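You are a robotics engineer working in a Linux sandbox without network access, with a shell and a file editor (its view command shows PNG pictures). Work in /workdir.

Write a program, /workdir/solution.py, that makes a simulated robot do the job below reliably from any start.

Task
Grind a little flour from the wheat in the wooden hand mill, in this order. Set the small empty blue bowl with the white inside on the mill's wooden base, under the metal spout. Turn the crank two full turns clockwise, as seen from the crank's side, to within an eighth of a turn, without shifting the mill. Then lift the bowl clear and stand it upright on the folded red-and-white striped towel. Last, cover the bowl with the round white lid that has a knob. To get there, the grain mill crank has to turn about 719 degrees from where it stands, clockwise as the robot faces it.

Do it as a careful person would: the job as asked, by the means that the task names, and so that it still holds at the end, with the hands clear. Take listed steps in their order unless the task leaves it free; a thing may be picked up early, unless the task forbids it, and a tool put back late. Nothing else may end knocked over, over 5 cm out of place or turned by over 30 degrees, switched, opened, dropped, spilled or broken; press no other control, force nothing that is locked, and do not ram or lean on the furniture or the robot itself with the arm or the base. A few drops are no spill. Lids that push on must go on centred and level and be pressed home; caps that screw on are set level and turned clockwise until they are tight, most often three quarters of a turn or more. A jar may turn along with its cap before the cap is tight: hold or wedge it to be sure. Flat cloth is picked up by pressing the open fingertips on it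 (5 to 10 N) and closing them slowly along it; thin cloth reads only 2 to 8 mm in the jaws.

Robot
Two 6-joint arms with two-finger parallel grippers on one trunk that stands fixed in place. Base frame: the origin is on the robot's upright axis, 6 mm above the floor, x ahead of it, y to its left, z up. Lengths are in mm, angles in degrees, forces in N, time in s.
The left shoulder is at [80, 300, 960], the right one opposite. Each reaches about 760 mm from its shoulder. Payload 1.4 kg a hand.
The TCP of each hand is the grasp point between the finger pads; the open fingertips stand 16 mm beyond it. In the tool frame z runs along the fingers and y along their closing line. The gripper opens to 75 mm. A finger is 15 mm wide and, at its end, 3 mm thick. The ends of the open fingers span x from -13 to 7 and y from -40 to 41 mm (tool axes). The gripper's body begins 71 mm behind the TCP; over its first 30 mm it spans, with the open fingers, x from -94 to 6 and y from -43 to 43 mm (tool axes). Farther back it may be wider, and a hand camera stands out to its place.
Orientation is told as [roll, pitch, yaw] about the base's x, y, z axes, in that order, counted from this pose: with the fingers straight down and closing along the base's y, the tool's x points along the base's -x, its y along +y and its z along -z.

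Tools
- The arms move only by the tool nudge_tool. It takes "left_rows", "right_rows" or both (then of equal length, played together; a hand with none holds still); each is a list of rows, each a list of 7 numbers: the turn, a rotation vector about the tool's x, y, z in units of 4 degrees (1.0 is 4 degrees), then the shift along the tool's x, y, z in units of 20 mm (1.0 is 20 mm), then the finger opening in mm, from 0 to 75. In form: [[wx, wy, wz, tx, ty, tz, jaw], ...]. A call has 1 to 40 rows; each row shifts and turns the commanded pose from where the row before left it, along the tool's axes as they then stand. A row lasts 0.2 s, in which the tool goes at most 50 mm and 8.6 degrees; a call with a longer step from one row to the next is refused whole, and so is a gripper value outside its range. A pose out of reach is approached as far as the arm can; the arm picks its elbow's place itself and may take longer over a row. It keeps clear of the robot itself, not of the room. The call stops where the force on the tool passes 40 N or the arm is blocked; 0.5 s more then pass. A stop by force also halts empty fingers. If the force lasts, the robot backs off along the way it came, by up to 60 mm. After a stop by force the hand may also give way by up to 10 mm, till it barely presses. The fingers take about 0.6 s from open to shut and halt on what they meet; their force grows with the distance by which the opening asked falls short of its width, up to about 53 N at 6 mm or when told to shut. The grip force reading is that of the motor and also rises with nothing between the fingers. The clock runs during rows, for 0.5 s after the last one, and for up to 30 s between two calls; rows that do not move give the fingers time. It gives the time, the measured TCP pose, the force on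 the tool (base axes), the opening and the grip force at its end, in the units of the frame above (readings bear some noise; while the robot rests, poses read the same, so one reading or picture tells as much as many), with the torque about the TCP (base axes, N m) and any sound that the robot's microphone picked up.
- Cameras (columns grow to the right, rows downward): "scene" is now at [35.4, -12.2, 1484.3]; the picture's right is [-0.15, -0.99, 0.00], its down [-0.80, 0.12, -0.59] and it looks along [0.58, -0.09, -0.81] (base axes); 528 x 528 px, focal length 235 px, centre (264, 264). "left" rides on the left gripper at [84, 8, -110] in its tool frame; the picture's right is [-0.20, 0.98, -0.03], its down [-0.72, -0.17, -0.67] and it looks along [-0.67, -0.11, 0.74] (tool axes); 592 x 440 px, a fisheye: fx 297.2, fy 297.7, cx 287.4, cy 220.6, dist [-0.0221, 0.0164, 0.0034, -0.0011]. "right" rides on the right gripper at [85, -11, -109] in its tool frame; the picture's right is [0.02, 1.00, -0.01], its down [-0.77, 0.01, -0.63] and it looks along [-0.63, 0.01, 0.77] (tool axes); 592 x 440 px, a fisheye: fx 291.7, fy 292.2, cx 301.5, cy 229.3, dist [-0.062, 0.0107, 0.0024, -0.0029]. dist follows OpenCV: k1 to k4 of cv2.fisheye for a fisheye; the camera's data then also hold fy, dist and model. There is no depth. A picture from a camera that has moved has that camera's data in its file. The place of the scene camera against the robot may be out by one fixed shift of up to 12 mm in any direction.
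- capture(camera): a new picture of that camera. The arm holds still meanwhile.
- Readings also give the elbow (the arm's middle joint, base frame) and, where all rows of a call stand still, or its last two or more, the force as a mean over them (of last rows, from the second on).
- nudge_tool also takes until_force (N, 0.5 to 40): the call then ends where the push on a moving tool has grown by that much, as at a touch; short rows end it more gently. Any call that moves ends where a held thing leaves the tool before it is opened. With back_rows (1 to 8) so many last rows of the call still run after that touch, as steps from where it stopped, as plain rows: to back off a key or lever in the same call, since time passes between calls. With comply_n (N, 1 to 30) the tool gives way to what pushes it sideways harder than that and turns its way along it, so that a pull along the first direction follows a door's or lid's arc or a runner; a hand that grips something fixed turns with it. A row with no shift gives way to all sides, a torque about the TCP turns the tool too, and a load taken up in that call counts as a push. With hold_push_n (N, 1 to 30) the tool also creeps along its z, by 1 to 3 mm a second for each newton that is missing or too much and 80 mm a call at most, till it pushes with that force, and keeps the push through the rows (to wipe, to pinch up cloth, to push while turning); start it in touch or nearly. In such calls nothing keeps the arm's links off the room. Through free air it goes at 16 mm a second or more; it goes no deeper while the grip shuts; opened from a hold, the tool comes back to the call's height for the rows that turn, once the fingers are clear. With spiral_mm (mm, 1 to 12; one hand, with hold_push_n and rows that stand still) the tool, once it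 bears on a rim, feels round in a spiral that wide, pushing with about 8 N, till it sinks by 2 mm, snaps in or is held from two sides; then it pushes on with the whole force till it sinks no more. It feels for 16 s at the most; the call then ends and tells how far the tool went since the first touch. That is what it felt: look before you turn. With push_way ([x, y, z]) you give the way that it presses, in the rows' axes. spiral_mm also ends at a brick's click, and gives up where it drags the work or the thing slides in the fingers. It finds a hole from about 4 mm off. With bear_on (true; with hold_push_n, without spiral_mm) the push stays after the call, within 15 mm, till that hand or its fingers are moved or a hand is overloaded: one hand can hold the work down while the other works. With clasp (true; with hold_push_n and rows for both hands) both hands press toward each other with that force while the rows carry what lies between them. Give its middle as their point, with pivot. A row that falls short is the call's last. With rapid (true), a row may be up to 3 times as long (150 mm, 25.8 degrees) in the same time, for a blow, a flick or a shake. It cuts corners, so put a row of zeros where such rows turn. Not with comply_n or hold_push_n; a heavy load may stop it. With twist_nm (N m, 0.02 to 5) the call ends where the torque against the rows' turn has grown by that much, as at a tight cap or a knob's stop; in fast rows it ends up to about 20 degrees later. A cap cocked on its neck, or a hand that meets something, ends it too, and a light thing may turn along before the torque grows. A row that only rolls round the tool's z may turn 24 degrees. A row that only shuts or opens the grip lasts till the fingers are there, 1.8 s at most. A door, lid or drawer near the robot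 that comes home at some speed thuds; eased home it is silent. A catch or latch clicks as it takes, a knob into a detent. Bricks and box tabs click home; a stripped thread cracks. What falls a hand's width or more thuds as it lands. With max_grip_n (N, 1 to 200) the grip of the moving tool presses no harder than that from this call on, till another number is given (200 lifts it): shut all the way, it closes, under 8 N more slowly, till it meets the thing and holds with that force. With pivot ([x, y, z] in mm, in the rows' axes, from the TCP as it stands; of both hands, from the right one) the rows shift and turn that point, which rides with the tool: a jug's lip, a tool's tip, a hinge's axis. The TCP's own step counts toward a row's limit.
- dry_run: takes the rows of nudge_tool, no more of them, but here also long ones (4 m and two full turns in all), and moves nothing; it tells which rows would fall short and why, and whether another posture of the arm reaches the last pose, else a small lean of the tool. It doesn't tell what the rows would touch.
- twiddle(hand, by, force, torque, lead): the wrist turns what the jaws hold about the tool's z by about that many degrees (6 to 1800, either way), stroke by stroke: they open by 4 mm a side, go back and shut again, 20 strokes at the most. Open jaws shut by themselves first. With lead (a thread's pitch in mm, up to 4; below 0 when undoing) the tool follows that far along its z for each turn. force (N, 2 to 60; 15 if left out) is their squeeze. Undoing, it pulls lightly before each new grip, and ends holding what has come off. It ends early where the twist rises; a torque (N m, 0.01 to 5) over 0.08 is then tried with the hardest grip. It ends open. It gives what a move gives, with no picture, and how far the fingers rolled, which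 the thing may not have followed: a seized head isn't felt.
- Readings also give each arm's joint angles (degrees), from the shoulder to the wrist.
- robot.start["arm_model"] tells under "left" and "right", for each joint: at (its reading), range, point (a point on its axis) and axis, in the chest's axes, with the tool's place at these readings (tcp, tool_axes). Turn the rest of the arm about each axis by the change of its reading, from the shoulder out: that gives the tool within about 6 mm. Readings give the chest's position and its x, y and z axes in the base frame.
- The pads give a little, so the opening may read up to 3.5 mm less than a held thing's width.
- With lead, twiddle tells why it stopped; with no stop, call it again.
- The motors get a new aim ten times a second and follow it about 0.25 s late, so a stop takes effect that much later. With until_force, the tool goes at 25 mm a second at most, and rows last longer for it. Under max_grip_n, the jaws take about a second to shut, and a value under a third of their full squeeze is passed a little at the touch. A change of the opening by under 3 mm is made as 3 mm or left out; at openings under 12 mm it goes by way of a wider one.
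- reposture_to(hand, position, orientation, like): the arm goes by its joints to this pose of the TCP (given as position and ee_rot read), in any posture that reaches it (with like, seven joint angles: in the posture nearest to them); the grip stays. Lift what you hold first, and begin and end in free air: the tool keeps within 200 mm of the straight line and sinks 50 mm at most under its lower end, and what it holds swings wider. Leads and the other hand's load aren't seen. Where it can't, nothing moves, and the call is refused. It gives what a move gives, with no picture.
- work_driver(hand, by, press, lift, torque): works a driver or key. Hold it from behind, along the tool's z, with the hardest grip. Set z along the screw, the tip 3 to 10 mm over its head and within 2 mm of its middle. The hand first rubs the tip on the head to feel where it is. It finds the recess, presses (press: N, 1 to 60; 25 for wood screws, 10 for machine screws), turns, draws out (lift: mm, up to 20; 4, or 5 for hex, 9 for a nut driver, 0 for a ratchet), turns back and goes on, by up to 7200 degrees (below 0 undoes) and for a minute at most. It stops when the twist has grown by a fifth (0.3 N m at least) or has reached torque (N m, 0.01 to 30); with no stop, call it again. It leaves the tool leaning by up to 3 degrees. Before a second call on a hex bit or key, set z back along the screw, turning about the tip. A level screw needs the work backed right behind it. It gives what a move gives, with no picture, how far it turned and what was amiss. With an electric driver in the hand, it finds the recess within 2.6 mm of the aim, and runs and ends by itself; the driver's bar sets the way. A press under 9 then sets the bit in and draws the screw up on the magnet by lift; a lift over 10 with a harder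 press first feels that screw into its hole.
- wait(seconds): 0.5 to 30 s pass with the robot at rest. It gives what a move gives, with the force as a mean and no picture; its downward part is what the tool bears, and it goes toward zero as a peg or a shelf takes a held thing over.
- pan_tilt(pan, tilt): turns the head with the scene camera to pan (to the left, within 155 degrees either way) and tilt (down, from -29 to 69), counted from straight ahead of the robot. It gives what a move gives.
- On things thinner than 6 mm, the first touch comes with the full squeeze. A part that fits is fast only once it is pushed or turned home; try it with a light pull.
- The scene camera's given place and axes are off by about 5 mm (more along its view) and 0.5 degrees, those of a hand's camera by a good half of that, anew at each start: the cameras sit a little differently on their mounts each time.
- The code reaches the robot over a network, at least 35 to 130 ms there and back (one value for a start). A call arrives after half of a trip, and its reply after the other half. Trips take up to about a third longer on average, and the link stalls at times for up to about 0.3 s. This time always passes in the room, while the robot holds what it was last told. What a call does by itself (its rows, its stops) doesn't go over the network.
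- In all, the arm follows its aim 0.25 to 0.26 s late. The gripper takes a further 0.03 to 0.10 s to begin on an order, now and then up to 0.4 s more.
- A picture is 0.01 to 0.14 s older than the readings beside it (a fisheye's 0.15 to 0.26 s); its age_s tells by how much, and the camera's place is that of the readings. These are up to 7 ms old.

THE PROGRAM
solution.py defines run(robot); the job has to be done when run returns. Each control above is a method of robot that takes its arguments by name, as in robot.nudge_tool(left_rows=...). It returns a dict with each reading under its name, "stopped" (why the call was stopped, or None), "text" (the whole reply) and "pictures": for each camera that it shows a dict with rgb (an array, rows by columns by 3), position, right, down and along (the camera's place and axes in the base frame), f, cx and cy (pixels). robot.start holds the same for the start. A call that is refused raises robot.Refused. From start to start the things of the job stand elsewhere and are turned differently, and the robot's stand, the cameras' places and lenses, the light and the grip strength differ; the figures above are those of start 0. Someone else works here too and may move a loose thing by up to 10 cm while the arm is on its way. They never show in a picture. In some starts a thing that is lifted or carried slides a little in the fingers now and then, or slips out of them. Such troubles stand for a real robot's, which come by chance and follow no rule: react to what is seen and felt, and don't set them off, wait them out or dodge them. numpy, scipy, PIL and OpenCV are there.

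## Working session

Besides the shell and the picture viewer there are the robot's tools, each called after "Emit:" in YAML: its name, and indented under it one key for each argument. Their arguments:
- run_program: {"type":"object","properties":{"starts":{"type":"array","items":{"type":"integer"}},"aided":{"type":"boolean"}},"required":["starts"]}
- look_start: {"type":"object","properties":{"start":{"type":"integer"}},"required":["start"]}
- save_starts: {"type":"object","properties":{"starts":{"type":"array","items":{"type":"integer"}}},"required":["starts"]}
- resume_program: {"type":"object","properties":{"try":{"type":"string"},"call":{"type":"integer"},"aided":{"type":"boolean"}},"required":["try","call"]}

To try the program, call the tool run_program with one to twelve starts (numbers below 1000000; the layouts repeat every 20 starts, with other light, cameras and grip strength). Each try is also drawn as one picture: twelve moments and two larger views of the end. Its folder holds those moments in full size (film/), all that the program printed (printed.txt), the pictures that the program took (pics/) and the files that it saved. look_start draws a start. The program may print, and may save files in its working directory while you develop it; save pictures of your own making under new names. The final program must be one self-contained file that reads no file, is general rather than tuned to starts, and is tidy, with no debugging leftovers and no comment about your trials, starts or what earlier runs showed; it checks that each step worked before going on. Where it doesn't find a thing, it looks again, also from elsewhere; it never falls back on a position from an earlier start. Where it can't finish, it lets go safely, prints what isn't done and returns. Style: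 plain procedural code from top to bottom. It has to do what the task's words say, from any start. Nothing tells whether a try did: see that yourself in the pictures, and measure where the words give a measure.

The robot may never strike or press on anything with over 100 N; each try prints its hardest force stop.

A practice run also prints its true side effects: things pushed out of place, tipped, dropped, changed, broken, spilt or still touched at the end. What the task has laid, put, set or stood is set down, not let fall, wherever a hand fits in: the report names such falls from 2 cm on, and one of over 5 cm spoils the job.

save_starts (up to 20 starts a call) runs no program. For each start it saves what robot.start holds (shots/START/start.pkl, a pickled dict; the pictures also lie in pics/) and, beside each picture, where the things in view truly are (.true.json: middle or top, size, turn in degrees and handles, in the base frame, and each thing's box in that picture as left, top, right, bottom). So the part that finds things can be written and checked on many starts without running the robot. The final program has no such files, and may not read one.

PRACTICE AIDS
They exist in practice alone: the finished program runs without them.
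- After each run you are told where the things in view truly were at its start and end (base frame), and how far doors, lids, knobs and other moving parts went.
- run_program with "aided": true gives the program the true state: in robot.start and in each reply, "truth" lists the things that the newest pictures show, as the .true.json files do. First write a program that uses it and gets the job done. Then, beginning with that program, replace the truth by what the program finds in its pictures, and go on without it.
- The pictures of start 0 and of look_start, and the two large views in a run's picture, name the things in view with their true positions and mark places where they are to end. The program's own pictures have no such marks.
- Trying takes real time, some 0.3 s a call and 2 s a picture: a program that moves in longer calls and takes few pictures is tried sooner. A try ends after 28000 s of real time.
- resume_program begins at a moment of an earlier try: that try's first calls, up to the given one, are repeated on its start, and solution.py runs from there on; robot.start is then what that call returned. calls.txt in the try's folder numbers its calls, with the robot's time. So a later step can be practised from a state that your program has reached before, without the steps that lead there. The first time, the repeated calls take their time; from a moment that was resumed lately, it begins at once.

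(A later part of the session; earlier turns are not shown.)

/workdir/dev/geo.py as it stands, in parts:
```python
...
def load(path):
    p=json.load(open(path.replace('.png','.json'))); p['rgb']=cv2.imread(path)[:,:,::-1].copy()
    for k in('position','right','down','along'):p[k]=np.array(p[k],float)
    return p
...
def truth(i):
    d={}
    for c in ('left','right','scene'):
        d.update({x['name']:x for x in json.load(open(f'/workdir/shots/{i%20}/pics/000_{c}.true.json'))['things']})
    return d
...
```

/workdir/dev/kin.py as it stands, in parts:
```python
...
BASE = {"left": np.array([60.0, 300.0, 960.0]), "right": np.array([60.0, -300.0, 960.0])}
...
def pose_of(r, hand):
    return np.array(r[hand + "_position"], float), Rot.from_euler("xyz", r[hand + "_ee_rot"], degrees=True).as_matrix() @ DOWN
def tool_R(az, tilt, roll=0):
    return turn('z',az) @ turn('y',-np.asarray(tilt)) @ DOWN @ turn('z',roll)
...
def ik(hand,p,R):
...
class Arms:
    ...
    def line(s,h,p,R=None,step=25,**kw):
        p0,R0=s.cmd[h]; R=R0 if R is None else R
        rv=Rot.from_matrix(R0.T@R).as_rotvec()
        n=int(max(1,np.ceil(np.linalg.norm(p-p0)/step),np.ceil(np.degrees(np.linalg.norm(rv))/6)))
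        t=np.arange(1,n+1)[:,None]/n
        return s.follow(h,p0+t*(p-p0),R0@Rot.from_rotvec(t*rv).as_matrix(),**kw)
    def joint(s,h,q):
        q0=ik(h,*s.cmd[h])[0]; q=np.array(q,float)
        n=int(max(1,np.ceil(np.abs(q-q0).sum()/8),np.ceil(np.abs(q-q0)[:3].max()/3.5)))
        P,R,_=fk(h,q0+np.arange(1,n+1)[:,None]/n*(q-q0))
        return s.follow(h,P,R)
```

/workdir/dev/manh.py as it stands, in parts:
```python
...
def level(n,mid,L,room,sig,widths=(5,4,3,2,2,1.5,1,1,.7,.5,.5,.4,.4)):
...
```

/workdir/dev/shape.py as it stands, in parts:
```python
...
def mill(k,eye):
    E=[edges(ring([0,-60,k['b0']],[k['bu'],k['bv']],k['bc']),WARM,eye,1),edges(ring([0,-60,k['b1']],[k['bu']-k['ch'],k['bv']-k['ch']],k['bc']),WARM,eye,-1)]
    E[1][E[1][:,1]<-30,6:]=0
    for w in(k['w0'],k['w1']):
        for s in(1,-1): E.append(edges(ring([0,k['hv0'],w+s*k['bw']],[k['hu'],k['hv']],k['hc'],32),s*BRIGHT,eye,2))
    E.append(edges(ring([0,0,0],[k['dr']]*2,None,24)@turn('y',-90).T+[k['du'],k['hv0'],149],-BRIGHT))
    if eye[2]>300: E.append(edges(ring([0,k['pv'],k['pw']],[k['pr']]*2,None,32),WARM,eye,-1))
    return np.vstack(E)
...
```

View /workdir/dev/t.png

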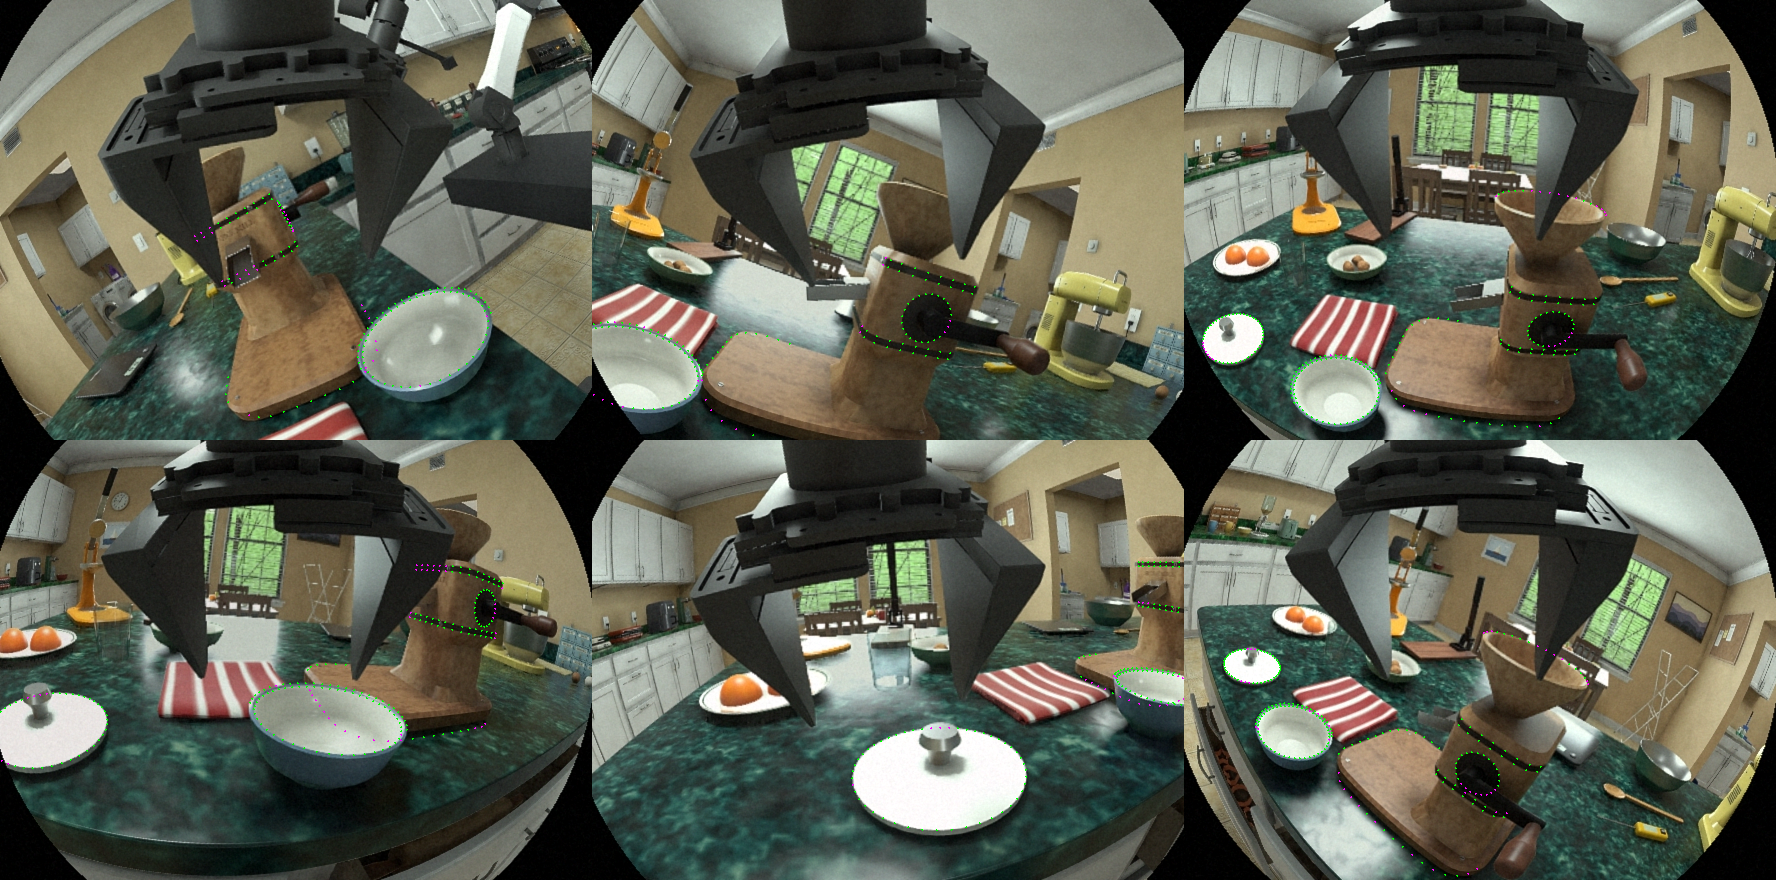

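```bash
cd /workdir; mkdir -p src; cat > src/a_head.py <<'E'
"""Grinds flour in the hand mill, then stands the bowl on the towel and covers it.

Lengths are in mm and angles in degrees. A pose is a pair (position, axes). The things
are described at a nominal size; the size of this workplace is measured on the mill.
"""
from types import SimpleNamespace

import cv2
import numpy as np
from scipy.spatial.transform import Rotation

UP = np.array([0.0, 0.0, 1.0])
FLAT = np.array([1.0, 1.0, 0.0])
FINGERS_DOWN = np.diag([-1.0, 1.0, -1.0])

# The arms. Joints: swing, shoulder, elbow, wrist pitch, wrist yaw, roll.
ARM_BASE = {"left": np.array([60.0, 300.0, 960.0]), "right": np.array([60.0, -300.0, 960.0])}
SHOULDER_OUT, UPPER_ARM, FOREARM, ELBOW_BEND, WRIST_LINK = 20.0, 264.0, 252.2, 13.76, 74.0
WRIST_TO_TCP = np.array([43.9, 0.0, 166.4])
JOINT_LOW = np.array([-140.0, -87.0, 24.0, -87.0, -87.0, -110.0])
JOINT_HIGH = np.array([140.0, 117.0, 174.0, 87.0, 87.0, 110.0])

# Balls (x, y, z, radius) in the tool frame that cover one shut finger and the hand's body.
FINGER_BALLS = np.array([[-8, 1, 12, 5], [3, 1, 12, 5], [-22, 4, -10, 7], [0, 4, -10, 7],
                         [-40, 10, -35, 12], [-5, 10, -35, 12],
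                         [-75, 14, -58, 15], [-40, 14, -58, 15], [-6, 14, -58, 15]], float)
BODY_BALLS = np.array([[-75, -28, -85, 20], [-75, 28, -85, 20], [-12, -28, -85, 20],
                       [-12, 28, -85, 20], [-44, 0, -115, 33], [-44, 0, -160, 35],
                       [35, 0, -116, 10]], float)

# The things. The mill's frame lies on the counter below the bowl's place under the spout,
# x along the crank's axle and away from the crank, y toward the spout's side.
COUNTER_HEIGHT, FLOOR = 916.0, -6.0
MILL_BASE_TOP = 22.0
CRANK_CENTRE = np.array([-122.0, -120.0, 149.0])
CRANK_RADIUS = 75.0
BOWL_PROFILE = [(31, 0), (40, 10), (48, 20), (53, 30), (56, 40), (57.6, 49.5)]
BOWL_HEIGHT = 50.0
LID_RADIUS, LID_EDGE, LID_KNOB = 67.0, 10.0, 35.0
TOWEL_HALF, TOWEL_TOP = (81.0, 72.0), 14.0
CRANK_TURN = 720.0


# ---------------------------------------------------------------- geometry

def turn(axis, angle):
    """Rotation matrices about a coordinate axis."""
    vector = np.multiply.outer(angle, np.eye(3)["xyz".index(axis)])
    return Rotation.from_rotvec(vector, degrees=True).as_matrix()


def rotation(vector):
    return Rotation.from_rotvec(vector, degrees=True).as_matrix()


def rotation_vector(axes):
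    return Rotation.from_matrix(axes).as_rotvec(degrees=True)


def length(vectors):
    return np.linalg.norm(vectors, axis=-1)


def unit(vectors):
    return vectors / (length(vectors)[..., None] + 1e-9)


def lean_of(axes):
    """How far the z axis leans from the upright."""
    return np.degrees(np.arccos(np.clip(axes[..., 2, 2], -1, 1)))


def point_of(job, name, local):
    """Where a point of a thing's nominal shape lies in the base frame."""
    position, axes = job.things[name]
    return position + job.scale * np.asarray(local, float) @ axes.T


def crank_pose(job, angle):
    """The crank's frame: on the axle, with the handle's middle on its -y axis."""
    return point_of(job, "mill", CRANK_CENTRE), job.things["mill"][1] @ turn("x", angle)


def forward(hand, joints):
    """TCP positions, tool axes, and the shoulder, elbow and two wrist points."""
    q = np.atleast_2d(joints)
    swing = turn("z", q[:, 0])
    pitch = q[:, 1:4].sum(axis=1)
    points = [ARM_BASE[hand] + SHOULDER_OUT * swing[:, :, 0]]
    for link, angle in ((UPPER_ARM, q[:, 1]), (FOREARM, q[:, 1] + q[:, 2] - ELBOW_BEND),
                        (WRIST_LINK, pitch)):
        angle = np.radians(angle)[:, None]
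        points.append(points[-1] + link * (swing[:, :, 0] * np.sin(angle) + UP * np.cos(angle)))
    axes = swing @ turn("y", pitch - 180) @ turn("x", -q[:, 4]) @ FINGERS_DOWN @ turn("z", q[:, 5])
    return points[-1] + axes @ WRIST_TO_TCP, axes, points


def inverse(hand, position, axes):
    """Joint angles for tool poses; out of reach, the elbow comes out beyond its limit."""
    position = np.atleast_2d(position)
    axes = np.broadcast_to(axes, (len(position), 3, 3))
    wrist = position - axes @ WRIST_TO_TCP - ARM_BASE[hand]
    swing = np.arctan2(wrist[:, 1], wrist[:, 0])
    local = turn("z", -np.degrees(swing)) @ axes
    pitch = np.arctan2(local[:, 0, 2], local[:, 2, 2]) % (2 * np.pi)
    yaw = np.arcsin(np.clip(-local[:, 1, 2], -1, 1))
    roll = np.arctan2(local[:, 1, 0], local[:, 1, 1])
    out = length(wrist * FLAT) - SHOULDER_OUT - WRIST_LINK * np.sin(pitch)
    high = wrist[:, 2] - WRIST_LINK * np.cos(pitch)
    cosine = (out ** 2 + high ** 2 - UPPER_ARM ** 2 - FOREARM ** 2) / (2 * UPPER_ARM * FOREARM)
    bend = np.arccos(np.clip(cosine, -1, 1))
    shoulder = np.arctan2(out, high) - np.arctan2(FOREARM * np.sin(bend),
                                                  UPPER_ARM + FOREARM * np.cos(bend))
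    elbow = bend + np.radians(ELBOW_BEND)
    return np.degrees(np.stack([swing, shoulder, elbow, pitch - shoulder - elbow, yaw, roll], -1))


def slack(joints):
    """How far the joints stay from their nearest limit."""
    return np.minimum(joints - JOINT_LOW, JOINT_HIGH - joints).min(axis=-1)


E
cat > src/c_move.py <<'E'
# ---------------------------------------------------------------- keeping clear

def solids(job, leave_out):
    """Rounded boxes (pose, centre, half sizes, corner radius) that cover the known things."""
    shapes = {
        "mill": [((0, -60, 10), (90, 130, 12), 45), ((0, -120, 100), (63, 53, 100), 19),
                 ((0, -105, 232), (60, 60, 32), 60), ((0, -42, 138), (20, 32, 20), 2),
                 ((-72, -120, 149), (14, 24, 24), 2)],
        "crank": [((42, -35, 0), (6, 50, 9), 2), ((3, -75, 0), (33, 15, 15), 12)],
        "bowl": [((0, 0, 36), (58, 58, 14), 58), ((0, 0, 11), (46, 46, 11), 46)],
        "lid": [((0, 0, 6), (67, 67, 6), 67), ((0, 0, 22), (16, 16, 22), 16)],
        "towel": [((0, 0, 7), (*TOWEL_HALF, 7), 2)],
    }
    poses = dict(job.things)
    if "mill" in poses:
        poses["crank"] = crank_pose(job, job.crank)
    return [(pose, *shape) for name, pose in poses.items() if name not in leave_out
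            for shape in shapes[name]]


def arm_balls(job, hand, joints, jaw):
    """Centres (posture, ball, xyz) and radii of balls that cover the arm, hand and load."""
    position, axes, (shoulder, elbow, wrist, hand_root) = forward(hand, joints)
    finger = FINGER_BALLS + [0, jaw / 2, 0, 0]
    balls = np.vstack([finger, finger * [1, -1, 1, 1], BODY_BALLS, [*job.lens[hand], 20],
                       job.load[hand]])
    motor = hand_root - 60 * (axes @ turn("z", -np.atleast_2d(joints)[:, 5]))[:, :, 0]
    links = [(shoulder + 2 * elbow) / 3, elbow, (2 * elbow + wrist) / 3, (elbow + 2 * wrist) / 3,
             wrist, motor]
    on_hand = position[:, None] + balls[:, :3] @ (axes @ job.skew[hand]).transpose(0, 2, 1)
    centres = np.concatenate([on_hand, np.stack(links, axis=1)], axis=1)
    return centres, np.append(balls[:, 3], [42.0] * len(links))


def clearance(job, hand, joints, jaw, leave_out=()):
    """The least gap between the arm and the counter or the things on it, for each posture."""
    centres, radii = arm_balls(job, hand, joints, jaw)
    gap = centres[..., 2] - job.counter
    for (position, axes), centre, half, corner in solids(job, leave_out):
        beyond = np.abs((centres - position) @ axes / job.scale - centre) - half
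        side = beyond[..., :2] + corner
        side = length(np.maximum(side, 0)) + np.minimum(side.max(axis=-1), 0) - corner
        top = beyond[..., 2]
        distance = (np.hypot(np.maximum(side, 0), np.maximum(top, 0))
                    + np.minimum(np.maximum(side, top), 0))
        gap = np.minimum(gap, distance * job.scale)
    return (gap - radii).min(axis=1)


def awkwardness(job, hand, positions, axes, jaw, leave_out):
    """A cost for each tool pose; 1000 or more where it is out of reach or in collision."""
    joints = inverse(hand, positions, axes)
    room = slack(joints)
    gap = clearance(job, hand, joints, jaw, leave_out)
    return (1000.0 * ((room < 0) | (gap < 0)) + 0.02 * np.maximum(25 - room, 0) ** 2
            + 0.08 * np.maximum(14 - gap, 0) ** 2 + (joints[:, 4:] ** 2).sum(axis=1) / 1500)


# ---------------------------------------------------------------- moving

def tool_pose(job, hand):
    """The pose of a hand as its motors read it."""
    axes = Rotation.from_euler("xyz", job.reply[hand + "_ee_rot"], degrees=True).as_matrix()
    return np.array(job.reply[hand + "_position"], float), axes @ FINGERS_DOWN


def play(job, hand, positions, axes, **options):
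    """Sends a hand through poses, one to a row. False if the robot stopped on the way."""
    positions = np.vstack([job.aim[hand][0], positions])
    axes = np.concatenate([job.aim[hand][1][None], axes])
    turns = rotation_vector(axes[:-1].transpose(0, 2, 1) @ axes[1:])
    shifts = np.einsum("nji,nj->ni", axes[:-1], np.diff(positions, axis=0))
    rows = np.column_stack([turns / 4, shifts / 20, np.full(len(turns), job.jaw[hand])]).tolist()
    for first in range(0, len(rows), 40):
        job.reply = job.robot.nudge_tool(**{hand + "_rows": rows[first:first + 40]}, **options)
        last = min(first + 40, len(rows))
        job.aim[hand] = positions[last], axes[last]
        if job.reply["stopped"]:
            print(job.reply["stopped"])
            job.aim[hand] = tool_pose(job, hand)
            return False
    return True


def glide(job, hand, position, axes=None, step=12.0):
    """Moves a hand along a straight line, by at most step in a row."""
    start, start_axes = job.aim[hand]
    swing = np.zeros(3) if axes is None else rotation_vector(start_axes.T @ axes)
    count = int(max(length(position - start) / step, length(swing) / 6)) + 1
    part = np.arange(1, count + 1)[:, None] / count
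    return play(job, hand, start + part * (position - start), start_axes @ rotation(part * swing))


def trim(job, hand, position):
    """Makes up for the way by which friction leaves the hand short of a position."""
    for _ in range(2):
        short = position - tool_pose(job, hand)[0]
        if 1.2 < length(short) < 15 and not glide(job, hand, job.aim[hand][0] + short):
            return False
    return True


def set_jaw(job, hand, opening, force=200):
    """Opens or shuts the fingers where the hand stands, and gives the opening they reach."""
    job.jaw[hand] = opening
    position, axes = job.aim[hand]
    play(job, hand, [position] * 3, [axes] * 3, max_grip_n=force)
    return job.reply[hand + "_width"]


def joint_path(hand, corners):
    """Postures, one to a row, along straight lines in joint space."""
    path = []
    for start, end in zip(corners[:-1], corners[1:]):
        positions, axes, _ = forward(hand, np.linspace(start, end, 9))
        way = 8 * length(np.diff(positions, axis=0)).max()
        swing = 8 * length(rotation_vector(axes[:-1].transpose(0, 2, 1) @ axes[1:])).max()
        count = int(max(way / 22, swing / 6, np.abs(end - start).max() / 6)) + 1
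        path.append(np.linspace(start, end, count + 1)[1:])
    return np.vstack(path)


def travel(job, hand, position, axes):
    """Takes a hand to a pose by a way that keeps clear, and keeps its load level."""
    start, end = inverse(hand, *job.aim[hand])[0], inverse(hand, position, axes)[0]
    loaded = len(job.load[hand]) > 0
    wanted = np.minimum(clearance(job, hand, [start, end], job.jaw[hand]) - 2, 15 if loaded else 45)
    upright = job.aim[hand][1][2]
    best_cost, best_path = np.inf, None
    for attempt in range(150):
        corners = [start, end]
        if attempt:
            parts = np.array([[job.random.uniform(0, 0.5)], [job.random.uniform(0.5, 1)]])
            via, via_axes, _ = forward(hand, start + parts * (end - start))
            inward = unit((ARM_BASE[hand] - via) * FLAT)
            lift, draw, side = job.random.uniform(0, 15 + attempt, (3, 2, 1))
            via += lift * UP + draw * inward + (side - side.mean()) * np.cross(UP, inward)
            corners[1:1] = list(np.clip(inverse(hand, via, via_axes), JOINT_LOW, JOINT_HIGH))
        path = joint_path(hand, corners)
        positions, path_axes, _ = forward(hand, path)
        from_ends = length(positions[:, None] - [job.aim[hand][0], position])
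        needed = np.minimum((wanted + 0.15 * from_ends).min(axis=1), 15 if loaded else 45)
        lack = max((needed - clearance(job, hand, path, job.jaw[hand])).max(), 0)
        if loaded:
            lean = np.degrees(np.arccos(np.clip(path_axes[:, 2] @ upright, -1, 1)))
            lack += max(lean.max() - lean[-1] - 8, 0)
        cost = len(path) + 4 * lack
        if cost < best_cost:
            best_cost, best_path = cost, (positions, path_axes)
        if lack == 0:
            break
    return play(job, hand, *best_path)


def raise_hands(job):
    """Lifts both hands from beside the counter to above its height, close to the robot."""
    for hand, base in ARM_BASE.items():
        position = job.aim[hand][0]
        outward = unit((position - base) * FLAT)
        glide(job, hand, base + 215 * outward + 75 * UP, step=25)


def park(job, hand, sights, rank=0):
    """Folds an arm up where it hides least of the given points from the scene camera."""
    postures = np.array([[swing, *fold, 0, 0] for swing in range(-45, 46, 15)
                         for fold in ((-45, 120, 60), (-60, 135, 25), (-68, 150, 0))], float)
    centres, radii = arm_balls(job, hand, postures, 75)
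    offsets = centres - job.eye
    angles = np.arccos(np.clip(unit(offsets) @ unit(np.asarray(sights) - job.eye).T, -1, 1))
    free = np.degrees(angles.min(axis=2) - radii / length(offsets)).min(axis=1)
    inward = -np.sign(ARM_BASE[hand][1]) * postures[:, 0]
    merit = (np.minimum(free, 16) - 0.03 * np.abs(inward + 15)
             - np.maximum(50 - clearance(job, hand, postures, 75), 0))
    posture = postures[np.argsort(-merit)[rank]]
    if np.abs(posture - inverse(hand, *job.aim[hand])[0]).max() > 3:
        positions, axes, _ = forward(hand, posture)
        travel(job, hand, positions[0], axes[0])


E
cat > src/d_steps.py <<'E'
# ---------------------------------------------------------------- picking up and setting down

OPENING = {"bowl": 42.0, "lid": 66.0}
SQUEEZE = {"bowl": 35.0, "lid": 35.0}
LOOK_HEIGHT = 65.0


def grasps(job, name):
    """Tool poses in a thing's own frame that hold it, each with a cost."""
    found = []
    for tilt in range(25, 66, 5):
        axes = turn("y", -tilt) @ FINGERS_DOWN
        cost = ((tilt - 38) / 15) ** 2
        if name == "lid":
            found.append((cost, (job.scale * LID_KNOB * UP - axes @ [-4, 0, 2], axes)))
            continue
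        for side in (1, -1):
            wall = np.array([0, side * 53.0, BOWL_HEIGHT]) * job.scale - 10 * UP
            found.append((cost, (wall, turn("x", -side * 13) @ axes)))
    return found


def reach_for(job, hand, name, grasp, pose, hover, tips=(0,), near=None):
    """The best (cost, tool pose) that has a round thing at a pose with the given grasp.

    The thing may be turned about its own axis, and tipped by tips where reach demands it.
    The tool must also be able to stand off by hover; near favours a tool orientation.
    """
    spin, tip = (grid.ravel() for grid in np.meshgrid(np.arange(0, 360, 4), tips))
    heading = np.degrees(np.arctan2(grasp[1][1, 2], grasp[1][0, 2]))
    frames = pose[1] @ turn("z", spin) @ turn("y", -tip) @ turn("z", -heading)
    positions = pose[0] + frames @ grasp[0]
    axes = frames @ grasp[1] @ job.skew[hand].T
    cost = np.full(len(spin), 3000.0)
    able = slack(inverse(hand, positions, axes)) > 0
    if able.any():
        cost[able] = 0.3 * tip[able] + 0.05 * tip[able] ** 2 + np.maximum(
            *[awkwardness(job, hand, positions[able] + offset, axes[able], OPENING[name], [name])
              for offset in (0, hover)])
    if near is not None:
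        cost += 0.25 * length(rotation_vector(near.T @ axes))
    best = np.argmin(cost)
    return cost[best], (positions[best], axes[best])


def places_on(job, support, hand):
    """Places on a support as (cost, position), and the way from them to where the load waits."""
    if support == "mill":
        return ([(0, point_of(job, "mill", [0, 3, MILL_BASE_TOP]))],
                job.things["mill"][1] @ [-10, 22, 22])
    if support == "bowl":
        return [(0, point_of(job, "bowl", [0, 0, BOWL_HEIGHT - 6]))], 42 * UP
    middle = point_of(job, "towel", [0, 0, TOWEL_TOP])
    inward = unit((ARM_BASE[hand] - middle) * FLAT)
    return [(shift ** 2 / 60, middle + shift * inward) for shift in (0, 12, 20, 28)], 25 * UP


TIPS = (0, 3, 6, 9, 12, 15)


def plan_transfer(job, name, support):
    """Chooses the hand and the grasp that suit both picking up and setting down."""
    plans = []
    for hand in ARM_BASE:
        places, hover = places_on(job, support, hand)
        for cost, grasp in grasps(job, name):
            cost += reach_for(job, hand, name, grasp, job.things[name], LOOK_HEIGHT * UP)[0]
            if cost < 1000:
                cost += min(extra + reach_for(job, hand, name, grasp, (place, np.eye(3)), hover, TIPS)[0]
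                            for extra, place in places)
            plans.append((cost, hand, grasp))
    return min(plans, key=lambda plan: plan[0])


def stroke_poses(job, hand, style, start, end):
    """Tool poses that hold the crank's handle and roll with it from one angle to another."""
    tilt, roll = style
    angles = np.linspace(start, end, int(abs(end - start) / 5) + 2)
    centre, frames = crank_pose(job, angles)
    axes = frames @ turn("x", roll - (start + end) / 2) @ turn("y", -tilt) @ FINGERS_DOWN
    handles = centre - CRANK_RADIUS * job.scale * frames[:, :, 1]
    return handles - axes @ [-8, 0, -2], axes @ job.skew[hand].T


def plan_crank(job):
    plans = []
    back = -55 * job.things["mill"][1][:, 0]
    for hand in ARM_BASE:
        for style in [(tilt, roll) for tilt in range(45, 81, 5) for roll in range(-30, 31, 15)]:
            strokes = [stroke_poses(job, hand, style, job.crank + a, job.crank + a + 90) for a in range(0, 360, 90)]
            positions, axes = (np.concatenate(part) for part in zip(*strokes))
            cost = awkwardness(job, hand, np.vstack([positions, positions[[0,-1]]+back]), np.concatenate([axes,axes[[0,-1]]]), 60, ["crank"]).max()
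            plans.append((cost + ((style[0]-62)/10)**2, hand, style))
    return min(plans, key=lambda plan: plan[0])
E
cat > dev/offplan.py <<'E'
import sys,pickle,time; sys.path.insert(0,'dev')
from geo import truth
exec(''.join(open(f'src/{n}.py').read() for n in('a_head','c_move','d_steps')))
for i in range(20):
    s=pickle.load(open(f'shots/{i}/start.pkl','rb')); T=truth(i)
    job=SimpleNamespace(reply=s,skew={h:np.eye(3) for h in ARM_BASE},load={h:np.zeros((0,4)) for h in ARM_BASE},crank=0.)
    job.lens={h:(s['pictures'][h]['position']-tool_pose(job,h)[0])@tool_pose(job,h)[1] for h in ARM_BASE}
    z=job.counter=T['prep bowl']['foot_top_z'][0]; job.scale=T['cereal dispenser lid']['size'][0]/133.5
    c=T['grain mill crank']; F=turn('z',np.degrees(np.arctan2(c['axis'][1],c['axis'][0])))
    job.things={k:(np.array([*T[n]['centre'][:2],z]),np.eye(3)) for k,n in(('bowl','prep bowl'),('lid','cereal dispenser lid'),('towel','folded tea towel'))}
    job.things['mill']=(c['pivot']-F@[-66,-120,149]*job.scale,F)
    print(i,{h:v.round().tolist() for h,v in job.lens.items()},end=' ')
    if 'juice glass' in T:
        g=np.array(T['juice glass']['centre'][:2]); print('glass',length(np.linspace(job.things['lid'][0],job.things['towel'][0],30)[:,:2]-g).min().round(),end=' ')
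    c=plan_crank(job); print('crank',round(c[0],1),c[1:],end='\n    ')
    for name,sup in(('bowl','mill'),('bowl','towel'),('lid','bowl')):
        cost,hand,g=plan_transfer(job,name,sup); places,hover=places_on(job,sup,hand)
        r=[(e+reach_for(job,hand,name,g,(p,np.eye(3)),hover,TIPS)[0],k) for k,(e,p) in enumerate(places)]; k=min(r)[1]
        pose=reach_for(job,hand,name,g,(places[k][1],np.eye(3)),hover,TIPS)[1]
        print(sup,round(cost,1),hand,'tilt',int(180-lean_of(g[1])),'side',int(np.sign(g[0][1])),'k',k,'tip',int(lean_of(pose[1]@g[1].T)+.5),inverse(hand,*pose)[0,2:].round().astype(int),end=' | ')
        job.things[name]=(places[k][1],np.eye(3))
    print()
E
time python3 dev/offplan.py
```

```text
0 {'left': [83.0, 7.0, -110.0], 'right': [85.0, -10.0, -109.0]} glass 173.0 crank 2.2 ('right', (60, 0))
    mill 0.2 right tilt 41 side 1 k 0 tip 0 [ 92  16   8 -10] | towel 0.3 right tilt 41 side 1 k 0 tip 0 [ 55  30   5 -14] | bowl 1.7 left tilt 45 side 0 k 0 tip 0 [54 30 -1 -1] | 
1 {'left': [76.0, 8.0, -106.0], 'right': [80.0, -7.0, -107.0]} crank 2.2 ('right', (60, 0))
    mill 0.3 right tilt 41 side 1 k 0 tip 0 [64 45 10 -9] | towel 0.9 right tilt 51 side 1 k 0 tip 0 [ 58  32   1 -16] | bowl 5.2 right tilt 54 side 0 k 0 tip 3 [58 28 -2 -1] | 
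2 {'left': [83.0, 3.0, -108.0], 'right': [79.0, -5.0, -109.0]} glass 124.0 crank 2.4 ('right', (60, 0))
    mill 0.7 right tilt 46 side 1 k 0 tip 0 [ 54  26   4 -14] | towel 3.2 left tilt 56 side 1 k 0 tip 0 [ 75   3   9 -10] | bowl 1.8 left tilt 50 side 0 k 0 tip 0 [60 22 -1 -1] | 
3 {'left': [79.0, 13.0, -110.0], 'right': [81.0, -3.0, -107.0]} glass 210.0 crank 2.6 ('right', (60, 0))
    mill 0.6 right tilt 46 side 1 k 0 tip 0 [ 50  30   7 -11] | towel 5.3 right tilt 60 side 1 k 1 tip 0 [ 50   9 -12 -22] | bowl 17.7 right tilt 50 side 0 k 0 tip 15 [51  7  0  0] | 
4 {'left': [84.0, 5.0, -110.0], 'right': [83.0, -9.0, -106.0]} glass 132.0 crank 2.1 ('right', (60, 0))
    mill 0.2 left tilt 41 side 1 k 0 tip 0 [ 57  32   8 -10] | towel 0.4 left tilt 46 side 1 k 0 tip 0 [57 25  9 -9] | bowl 1.7 left tilt 50 side 0 k 0 tip 0 [60 23  1  1] | 
5 {'left': [84.0, 7.0, -109.0], 'right': [81.0, -7.0, -105.0]} crank 2.2 ('right', (60, 0))
    mill 0.3 left tilt 41 side 1 k 0 tip 0 [ 57  47   8 -10] | towel 0.5 left tilt 46 side 1 k 0 tip 0 [ 66  37   9 -10] | bowl 1.0 left tilt 50 side 0 k 0 tip 0 [62 38 -1 -1] | 
6 {'left': [81.0, 12.0, -109.0], 'right': [78.0, -5.0, -106.0]} glass 195.0 crank 2.7 ('left', (65, 0))
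    mill 0.6 left tilt 46 side 1 k 0 tip 0 [ 48  32   0 -18] | towel 1.5 left tilt 56 side 1 k 0 tip 0 [ 56  15   5 -12] | bowl 6.7 left tilt 54 side 0 k 0 tip 3 [54 18  0  0] | 
7 {'left': [84.0, 11.0, -109.0], 'right': [86.0, -8.0, -109.0]} glass 149.0 crank 2.8 ('right', (60, 0))
    mill 0.5 right tilt 46 side 1 k 0 tip 0 [58 26 11 -7] | towel 4.7 right tilt 60 side 1 k 0 tip 0 [ 44  12 -12 -22] | bowl 26.1 left tilt 54 side 0 k 0 tip 15 [50 -1 -2 -1] | 
8 {'left': [84.0, 14.0, -110.0], 'right': [87.0, -14.0, -111.0]} glass 183.0 crank 1.8 ('right', (60, 0))
    mill 0.2 left tilt 41 side 1 k 0 tip 0 [60 36 10 -9] | towel 0.4 left tilt 41 side 1 k 0 tip 0 [61 35 11 -7] | bowl 0.8 left tilt 45 side 0 k 0 tip 0 [62 34  0  0] | 
9 {'left': [75.0, 6.0, -106.0], 'right': [81.0, -13.0, -107.0]} crank 5.1 ('right', (65, -15))
    mill 0.2 right tilt 41 side 1 k 0 tip 0 [106  17   9  -9] | towel 0.2 right tilt 41 side 1 k 0 tip 0 [ 92  19   9 -10] | bowl 1.0 right tilt 39 side 0 k 0 tip 0 [83 30  0  0] | 
10 {'left': [82.0, 5.0, -112.0], 'right': [86.0, -5.0, -110.0]} crank 3.7 ('left', (60, -15))
    mill 0.3 left tilt 41 side 1 k 0 tip 0 [ 98  16   8 -11] | towel 0.2 left tilt 41 side 1 k 0 tip 0 [ 75  23   9 -10] | bowl 1.3 left tilt 39 side 0 k 0 tip 0 [66 34  1  1] | 
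11 {'left': [83.0, 13.0, -107.0], 'right': [87.0, -13.0, -110.0]} crank 2.7 ('right', (60, -15))
    mill 0.2 right tilt 41 side 1 k 0 tip 0 [56 48 10 -9] | towel 1.2 right tilt 51 side 1 k 0 tip 0 [ 55  33  -5 -21] | bowl 9.6 right tilt 54 side 0 k 0 tip 6 [61 23  0  0] | 
12 {'left': [78.0, 4.0, -108.0], 'right': [80.0, -13.0, -109.0]} glass 188.0 crank 4.9 ('left', (75, 0))
    mill 3.0 right tilt 56 side 1 k 0 tip 3 [ 62  18   4 -13] | towel 1025.6 right tilt 51 side 1 k 0 tip 0 [14 53 32 14] | bowl 11.9 left tilt 54 side 0 k 0 tip 9 [52 18  1  1] | 
13 {'left': [80.0, 9.0, -111.0], 'right': [80.0, -7.0, -106.0]} crank 2.2 ('right', (60, 0))
    mill 0.2 right tilt 41 side 1 k 0 tip 0 [52 36 10 -8] | towel 1.0 right tilt 51 side 1 k 0 tip 0 [ 53  21  -2 -18] | bowl 5.3 right tilt 50 side 0 k 0 tip 6 [53 19  1  1] | 
14 {'left': [82.0, 10.0, -109.0], 'right': [82.0, -3.0, -109.0]} glass 140.0 crank 2.6 ('right', (60, 0))
    mill 0.5 right tilt 46 side 1 k 0 tip 0 [60 38  9 -9] | towel 2.6 left tilt 60 side 1 k 0 tip 0 [ 65  14   5 -12] | bowl 8.7 left tilt 54 side 0 k 0 tip 6 [56 23 -2 -1] | 
15 {'left': [80.0, 8.0, -106.0], 'right': [87.0, -4.0, -109.0]} crank 3.0 ('right', (60, -15))
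    mill 0.3 right tilt 41 side 1 k 0 tip 0 [58 51 10 -9] | towel 1.5 right tilt 51 side 1 k 0 tip 0 [ 56  38 -11 -26] | bowl 10.3 right tilt 54 side 0 k 0 tip 6 [58 28  2  1] | 
16 {'left': [80.0, 11.0, -110.0], 'right': [87.0, -5.0, -108.0]} crank 2.2 ('right', (60, 0))
    mill 0.2 right tilt 41 side 1 k 0 tip 0 [84 23  9 -9] | towel 1.0 right tilt 51 side 1 k 0 tip 0 [ 54  21  -3 -19] | bowl 5.6 right tilt 50 side 0 k 0 tip 6 [53 20 -1 -1] | 
17 {'left': [81.0, 5.0, -112.0], 'right': [77.0, -6.0, -106.0]} crank 3.3 ('left', (70, 0))
    mill 1.6 left tilt 56 side 1 k 0 tip 0 [ 48  19   2 -15] | towel 3.0 left tilt 60 side 1 k 0 tip 0 [ 69   3 -18 -25] | bowl 7.5 left tilt 54 side 0 k 0 tip 6 [58 11 -2 -1] | 
18 {'left': [81.0, 11.0, -107.0], 'right': [81.0, -12.0, -111.0]} glass 167.0 crank 4.6 ('right', (70, 15))
    mill 0.2 left tilt 41 side 1 k 0 tip 0 [ 66  48   9 -10] | towel 0.5 left tilt 46 side 1 k 0 tip 0 [ 59  42   6 -12] | bowl 2.1 left tilt 54 side 0 k 0 tip 0 [63 34  0  0] | 
19 {'left': [85.0, 4.0, -110.0], 'right': [84.0, -12.0, -110.0]} crank 1.9 ('right', (60, 0))
    mill 2.6 right tilt 56 side 1 k 0 tip 0 [ 50  36 -16 -27] | towel 25.6 right tilt 65 side 1 k 3 tip 3 [ 43  19 -18 -22] | bowl 16.8 left tilt 54 side 0 k 0 tip 12 [56 20 -1 -1] | 
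real	0m25.741s
user	0m25.593s
sys	0m0.128s
```

```bash
cd /workdir; cat dev/kin.py > solution.py; cat >> solution.py <<'E'
def run(robot):
    A=Arms(robot); h='right'
    p,R=A.cmd[h]; v=(p-BASE[h])*[1,1,0]
    A.line(h,BASE[h]+v/np.linalg.norm(v)*220+[0,0,70])
    for tilt,z0 in((85,955),(68,920)):
        R=tool_R(-22,tilt); A.joint(h,ik(h,np.array([560,-500,1020.]),R)[0]); A.line(h,np.array([560,-500,z0+0.]))
        for z in range(z0-4,z0-48,-4):
            r=A.line(h,np.array([560,-500,z+0.])); p,Rm=pose_of(r,h)
            print(tilt,z,round(p[2]-z,1),'lens',round((p+Rm@[85,-11,-109])[2]-835,1),r[h+'_wrist_force'])
        robot.capture(camera=h)
        A.line(h,np.array([560,-500,1020.]))
E
```

```text
(no output)
```

Emit:
run_program:
  starts: [0]
  aided: true

```text
start 0: the program ran to its end; ended at 34 s after 31 calls; force stops 0; side effects: grain mill was pushed out of place; grain mill crank is still touched; picture: runs/006_start0/film.png
truly, at the start (base frame, mm): prep bowl middle [455.0, -54.0, 859.0], turned 75.0 degrees; grain mill's tray top [567.0, -159.0, 858.0], turned 177.0 degrees; grain mill crank middle [464.0, -310.0, 972.0], turned to 0.7 degrees (shut 0.0, open 360.0); folded tea towel middle [604.0, 2.0, 842.0]; cereal dispenser lid middle [484.0, 170.0, 855.0], turned 4.0 degrees; rolling pin middle [420.0, -289.0, 682.0], turned -92.0 degrees; grain mill middle [564.0, -214.0, 956.0], turned 177.0 degrees; baking tool drawer middle [587.0, 210.0, 677.0], slid to 0.0 (shut 0.0, open 373.0); orange half middle [703.0, 382.0, 857.0], turned 108.0 degrees; side plate middle [715.0, 347.0, 845.0], turned 108.0 degrees; rolling pin drawer middle [524.0, -433.0, 676.0], slid to 39.4 (shut 0.0, open 373.0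); orange half middle [726.0, 313.0, 857.0], turned 108.0 degrees; juice glass middle [700.0, 166.0, 874.0], turned 136.0 degrees; cutting board middle [557.0, -240.0, 665.0], turned -93.0 degrees; walnut middle [769.0, 70.0, 853.0], turned -133.0 degrees
truly, at the end (base frame, mm): prep bowl middle [455.0, -54.0, 859.0], turned 75.0 degrees; grain mill's tray top [543.0, -226.0, 858.0], turned -140.0 degrees; grain mill crank middle [570.0, -402.0, 993.0], turned to -25.8 degrees (shut 0.0, open 360.0); folded tea towel middle [604.0, 2.0, 842.0]; cereal dispenser lid middle [484.0, 170.0, 855.0], turned 4.0 degrees; grain mill middle [578.0, -268.0, 956.0], turned -140.0 degrees; rolling pin drawer middle [524.0, -433.0, 676.0], slid to 39.4 (shut 0.0, open 373.0); probe thermometer middle [746.0, -563.0, 843.0], turned 101.0 degrees; baking tool drawer middle [587.0, 210.0, 677.0], slid to 0.0 (shut 0.0, open 373.0); orange half middle [703.0, 382.0, 857.0], turned 108.0 degrees; side plate middle [715.0, 347.0, 845.0], turned 108.0 degrees; orange half middle [726.0, 313.0, 857.0], turned 108.0 degrees; juice glass middle [700.0, 166.0, 874.0], turned 136.0 degrees; rolling pin middle [420.0, -289.0, 682.0], turned -92.0 degrees; wooden spoon middle [850.0, -610.0, 841.0], turned 94.0 degrees; walnut middle [769.0, 70.0, 853.0], turned -133.0 degrees
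truly, parts that move: grain mill crank turns from 0 (shut) to 360 (open) degrees: 0.7 at the start, -25.8 to 8.5 on the way, -25.8 at the end; baking tool drawer slides from 0 (shut) to 373 (open) mm: 0 at the start, 0 to 0 on the way, 0 at the end; rolling pin drawer slides from 0 (shut) to 373 (open) mm: 39.4 at the start, 39.4 to 39.4 on the way, 39.4 at the end; thermometer button slides from 0 (shut) to 3 (open) mm: -0 at the start, -0 to -0 on the way, -0 at the end
85 951 -11.0 lens 35.0 [-1.7, 7.1, 1.8]
85 947 -9.1 lens 32.1 [-0.6, 6.8, 3.1]
85 943 -7.3 lens 28.9 [-0.6, 7.4, 2.2]
85 939 -5.5 lens 26.1 [0.1, 6.5, 1.2]
85 935 -3.8 lens 23.2 [-0.8, 7.0, 1.8]
85 931 -2.6 lens 20.2 [-1.3, 5.1, 2.4]
85 927 -1.7 lens 16.5 [-1.9, 6.9, 3.5]
85 923 1.7 lens 15.9 [-3.0, 7.0, 5.0]
85 919 5.4 lens 15.4 [-5.0, 8.0, 8.9]
85 915 9.7 lens 15.3 [-8.9, 9.4, 13.6]
85 911 15.1 lens 15.3 [-7.4, 8.8, 13.9]
68 916 -4.4 lens 44.3 [-7.7, 5.8, 4.4]
68 912 -2.2 lens 41.1 [-7.9, 5.9, 6.2]
68 908 0.4 lens 38.7 [-7.5, 5.7, 4.0]
68 904 3.3 lens 36.2 [-5.4, 5.9, 6.3]
68 900 4.9 lens 33.1 [-8.6, 5.7, 3.6]
68 896 6.5 lens 29.6 [-6.4, 5.2, 4.2]
68 892 8.7 lens 27.3 [-6.9, 5.4, 4.7]
68 888 4.6 lens 19.7 [-3.4, 4.7, 3.6]
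68 884 8.2 lens 18.6 [-3.4, 4.8, 4.7]
68 880 9.4 lens 14.9 [-7.2, 5.6, 5.1]
68 876 12.4 lens 12.5 [-7.4, 5.4, 5.0]
```

```bash
cd /workdir; python3 - <<'E'
import re
p='src/c_move.py'; s=open(p).read(); s=s.replace("[*job.lens[hand], 20]","[*job.lens[hand], 17]"); open(p,'w').write(s)
p='src/d_steps.py'; s=open(p).read()
s=s.replace("range(25, 66, 5)","range(25, 74, 4)")
a=s.index("def places_on"); b=s.index("def stroke_poses")
s=s[:a]+'''def place_on(job, support):
    """The pose in which a load stands on a support, and the way from there to where it waits."""
    local, hover = {"mill": ([0, 3, MILL_BASE_TOP], [-10, 22, 22]),
                    "towel": ([*job.towel_spot, TOWEL_TOP], [0, 0, 25]),
                    "bowl": ([0, 0, BOWL_HEIGHT - 6], [0, 0, 42])}[support]
    return (point_of(job, support, local), np.eye(3)), job.things[support][1] @ hover


TIPS = (0, 3, 6, 9, 12, 15)


def plan_transfer(job, name, place, hover):
    """The (cost, hand, grasp) that best suits both picking a thing up and setting it down."""
    plans = []
    for hand in ARM_BASE:
        for cost, grasp in grasps(job, name):
            cost += reach_for(job, hand, name, grasp, place, hover, TIPS)[0]
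            if cost < 1000:
                cost += reach_for(job, hand, name, grasp, job.things[name], LOOK_HEIGHT * UP)[0]
            plans.append((cost, hand, grasp))
    return min(plans, key=lambda plan: plan[0])


def choose_towel_spot(job):
    """The spot nearest to the towel's middle that both the bowl and the lid can be brought to."""
    middle, axes = job.things["towel"]
    ways = [unit((base - middle) * FLAT) @ axes for base in ARM_BASE.values()]
    spots = [np.zeros(2)] + [shift * way[:2] for shift in (14, 28) for way in [*ways, unit(sum(ways))]]
    costs = []
    for job.towel_spot in spots:
        place, hover = place_on(job, "towel")
        rim = place[0] + job.scale * BOWL_HEIGHT * UP, place[1]
        costs.append(length(job.towel_spot) ** 2 / 100 + plan_transfer(job, "bowl", place, hover)[0]
                     + plan_transfer(job, "lid", rim, hover)[0])
        if costs[0] < 4:
            break
    job.towel_spot = spots[np.argmin(costs)]


'''+s[b:]
open(p,'w').write(s)
p='dev/offplan.py'; s=open(p).read()
a=s.index("    print(i,{h")
s=s[:a]+'''    print(i,end=' '); job.towel_spot=np.zeros(2)
    for name,sup in(('bowl','mill'),('bowl','towel'),('lid','bowl')):
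        if sup=='towel': choose_towel_spot(job); print(job.towel_spot.round(),end=' ')
        place,hover=place_on(job,sup); cost,hand,g=plan_transfer(job,name,place,hover)
        pose=reach_for(job,hand,name,g,place,hover,TIPS)[1]; pk=reach_for(job,hand,name,g,job.things[name],65*UP)[1]
        print(sup,round(cost,1),hand,'tilt',int(180-lean_of(g[1])),'tip',int(lean_of(pose[1]@g[1].T)+.5),[(int(inverse(hand,*p)[0,2]),int(clearance(job,hand,inverse(hand,*p),OPENING[name],[name])[0])) for p in(pk,pose)],end=' | ')
        job.things[name]=place
    print()
'''
s=s.replace("for i in range(20)","for i in (2,3,6,7,11,12,14,17,19)")
open(p,'w').write(s)
E
time python3 dev/offplan.py
```

```text
2 mill 0.7 right tilt 46 tip 0 [(89, 16), (54, 12)] | [0. 0.] towel 2.3 left tilt 57 tip 0 [(58, 18), (79, 17)] | bowl 1.8 left tilt 49 tip 0 [(103, 15), (57, 10)] | 
3 mill 0.6 right tilt 46 tip 0 [(93, 13), (49, 17)] | [-13.  -5.] towel 2.8 right tilt 61 tip 0 [(79, 19), (51, 15)] | bowl 13.4 right tilt 52 tip 12 [(82, 13), (50, 10)] | 
6 mill 0.6 left tilt 46 tip 0 [(104, 18), (48, 18)] | [-14.   1.] towel 1.3 left tilt 54 tip 0 [(64, 19), (56, 19)] | bowl 2.8 left tilt 52 tip 3 [(113, 15), (56, 11)] | 
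7 mill 0.5 right tilt 46 tip 0 [(87, 16), (57, 13)] | [-13.   6.] towel 2.9 right tilt 61 tip 0 [(82, 17), (50, 12)] | bowl 15.4 left tilt 52 tip 12 [(102, 11), (46, 10)] | 
11 mill 0.3 right tilt 42 tip 0 [(99, 21), (57, 22)] | [0. 0.] towel 1.3 right tilt 54 tip 0 [(81, 23), (57, 23)] | bowl 11.7 right tilt 56 tip 3 [(65, 4), (57, 14)] | 
12 mill 2.5 right tilt 57 tip 0 [(84, 19), (58, 11)] | [-14.   4.] towel 14.0 left tilt 69 tip 0 [(58, 13), (75, 4)] | bowl 7.2 left tilt 56 tip 6 [(107, 10), (57, 13)] | 
14 mill 0.5 right tilt 46 tip 0 [(71, 21), (59, 18)] | [-13.   4.] towel 2.7 left tilt 61 tip 0 [(68, 23), (72, 18)] | bowl 5.3 left tilt 52 tip 6 [(105, 16), (58, 13)] | 
17 mill 1.4 left tilt 54 tip 0 [(105, 18), (48, 19)] | [-14.   1.] towel 2.8 left tilt 57 tip 0 [(59, 19), (66, 14)] | bowl 3.9 left tilt 52 tip 3 [(109, 16), (52, 11)] | 
19 mill 2.1 right tilt 57 tip 0 [(77, 19), (53, 23)] | [-24. -15.] towel 9.9 right tilt 69 tip 0 [(70, 15), (44, 6)] | bowl 16.6 left tilt 56 tip 12 [(108, 6), (61, 15)] | 
real	0m34.073s
user	0m33.958s
sys	0m0.148s
```

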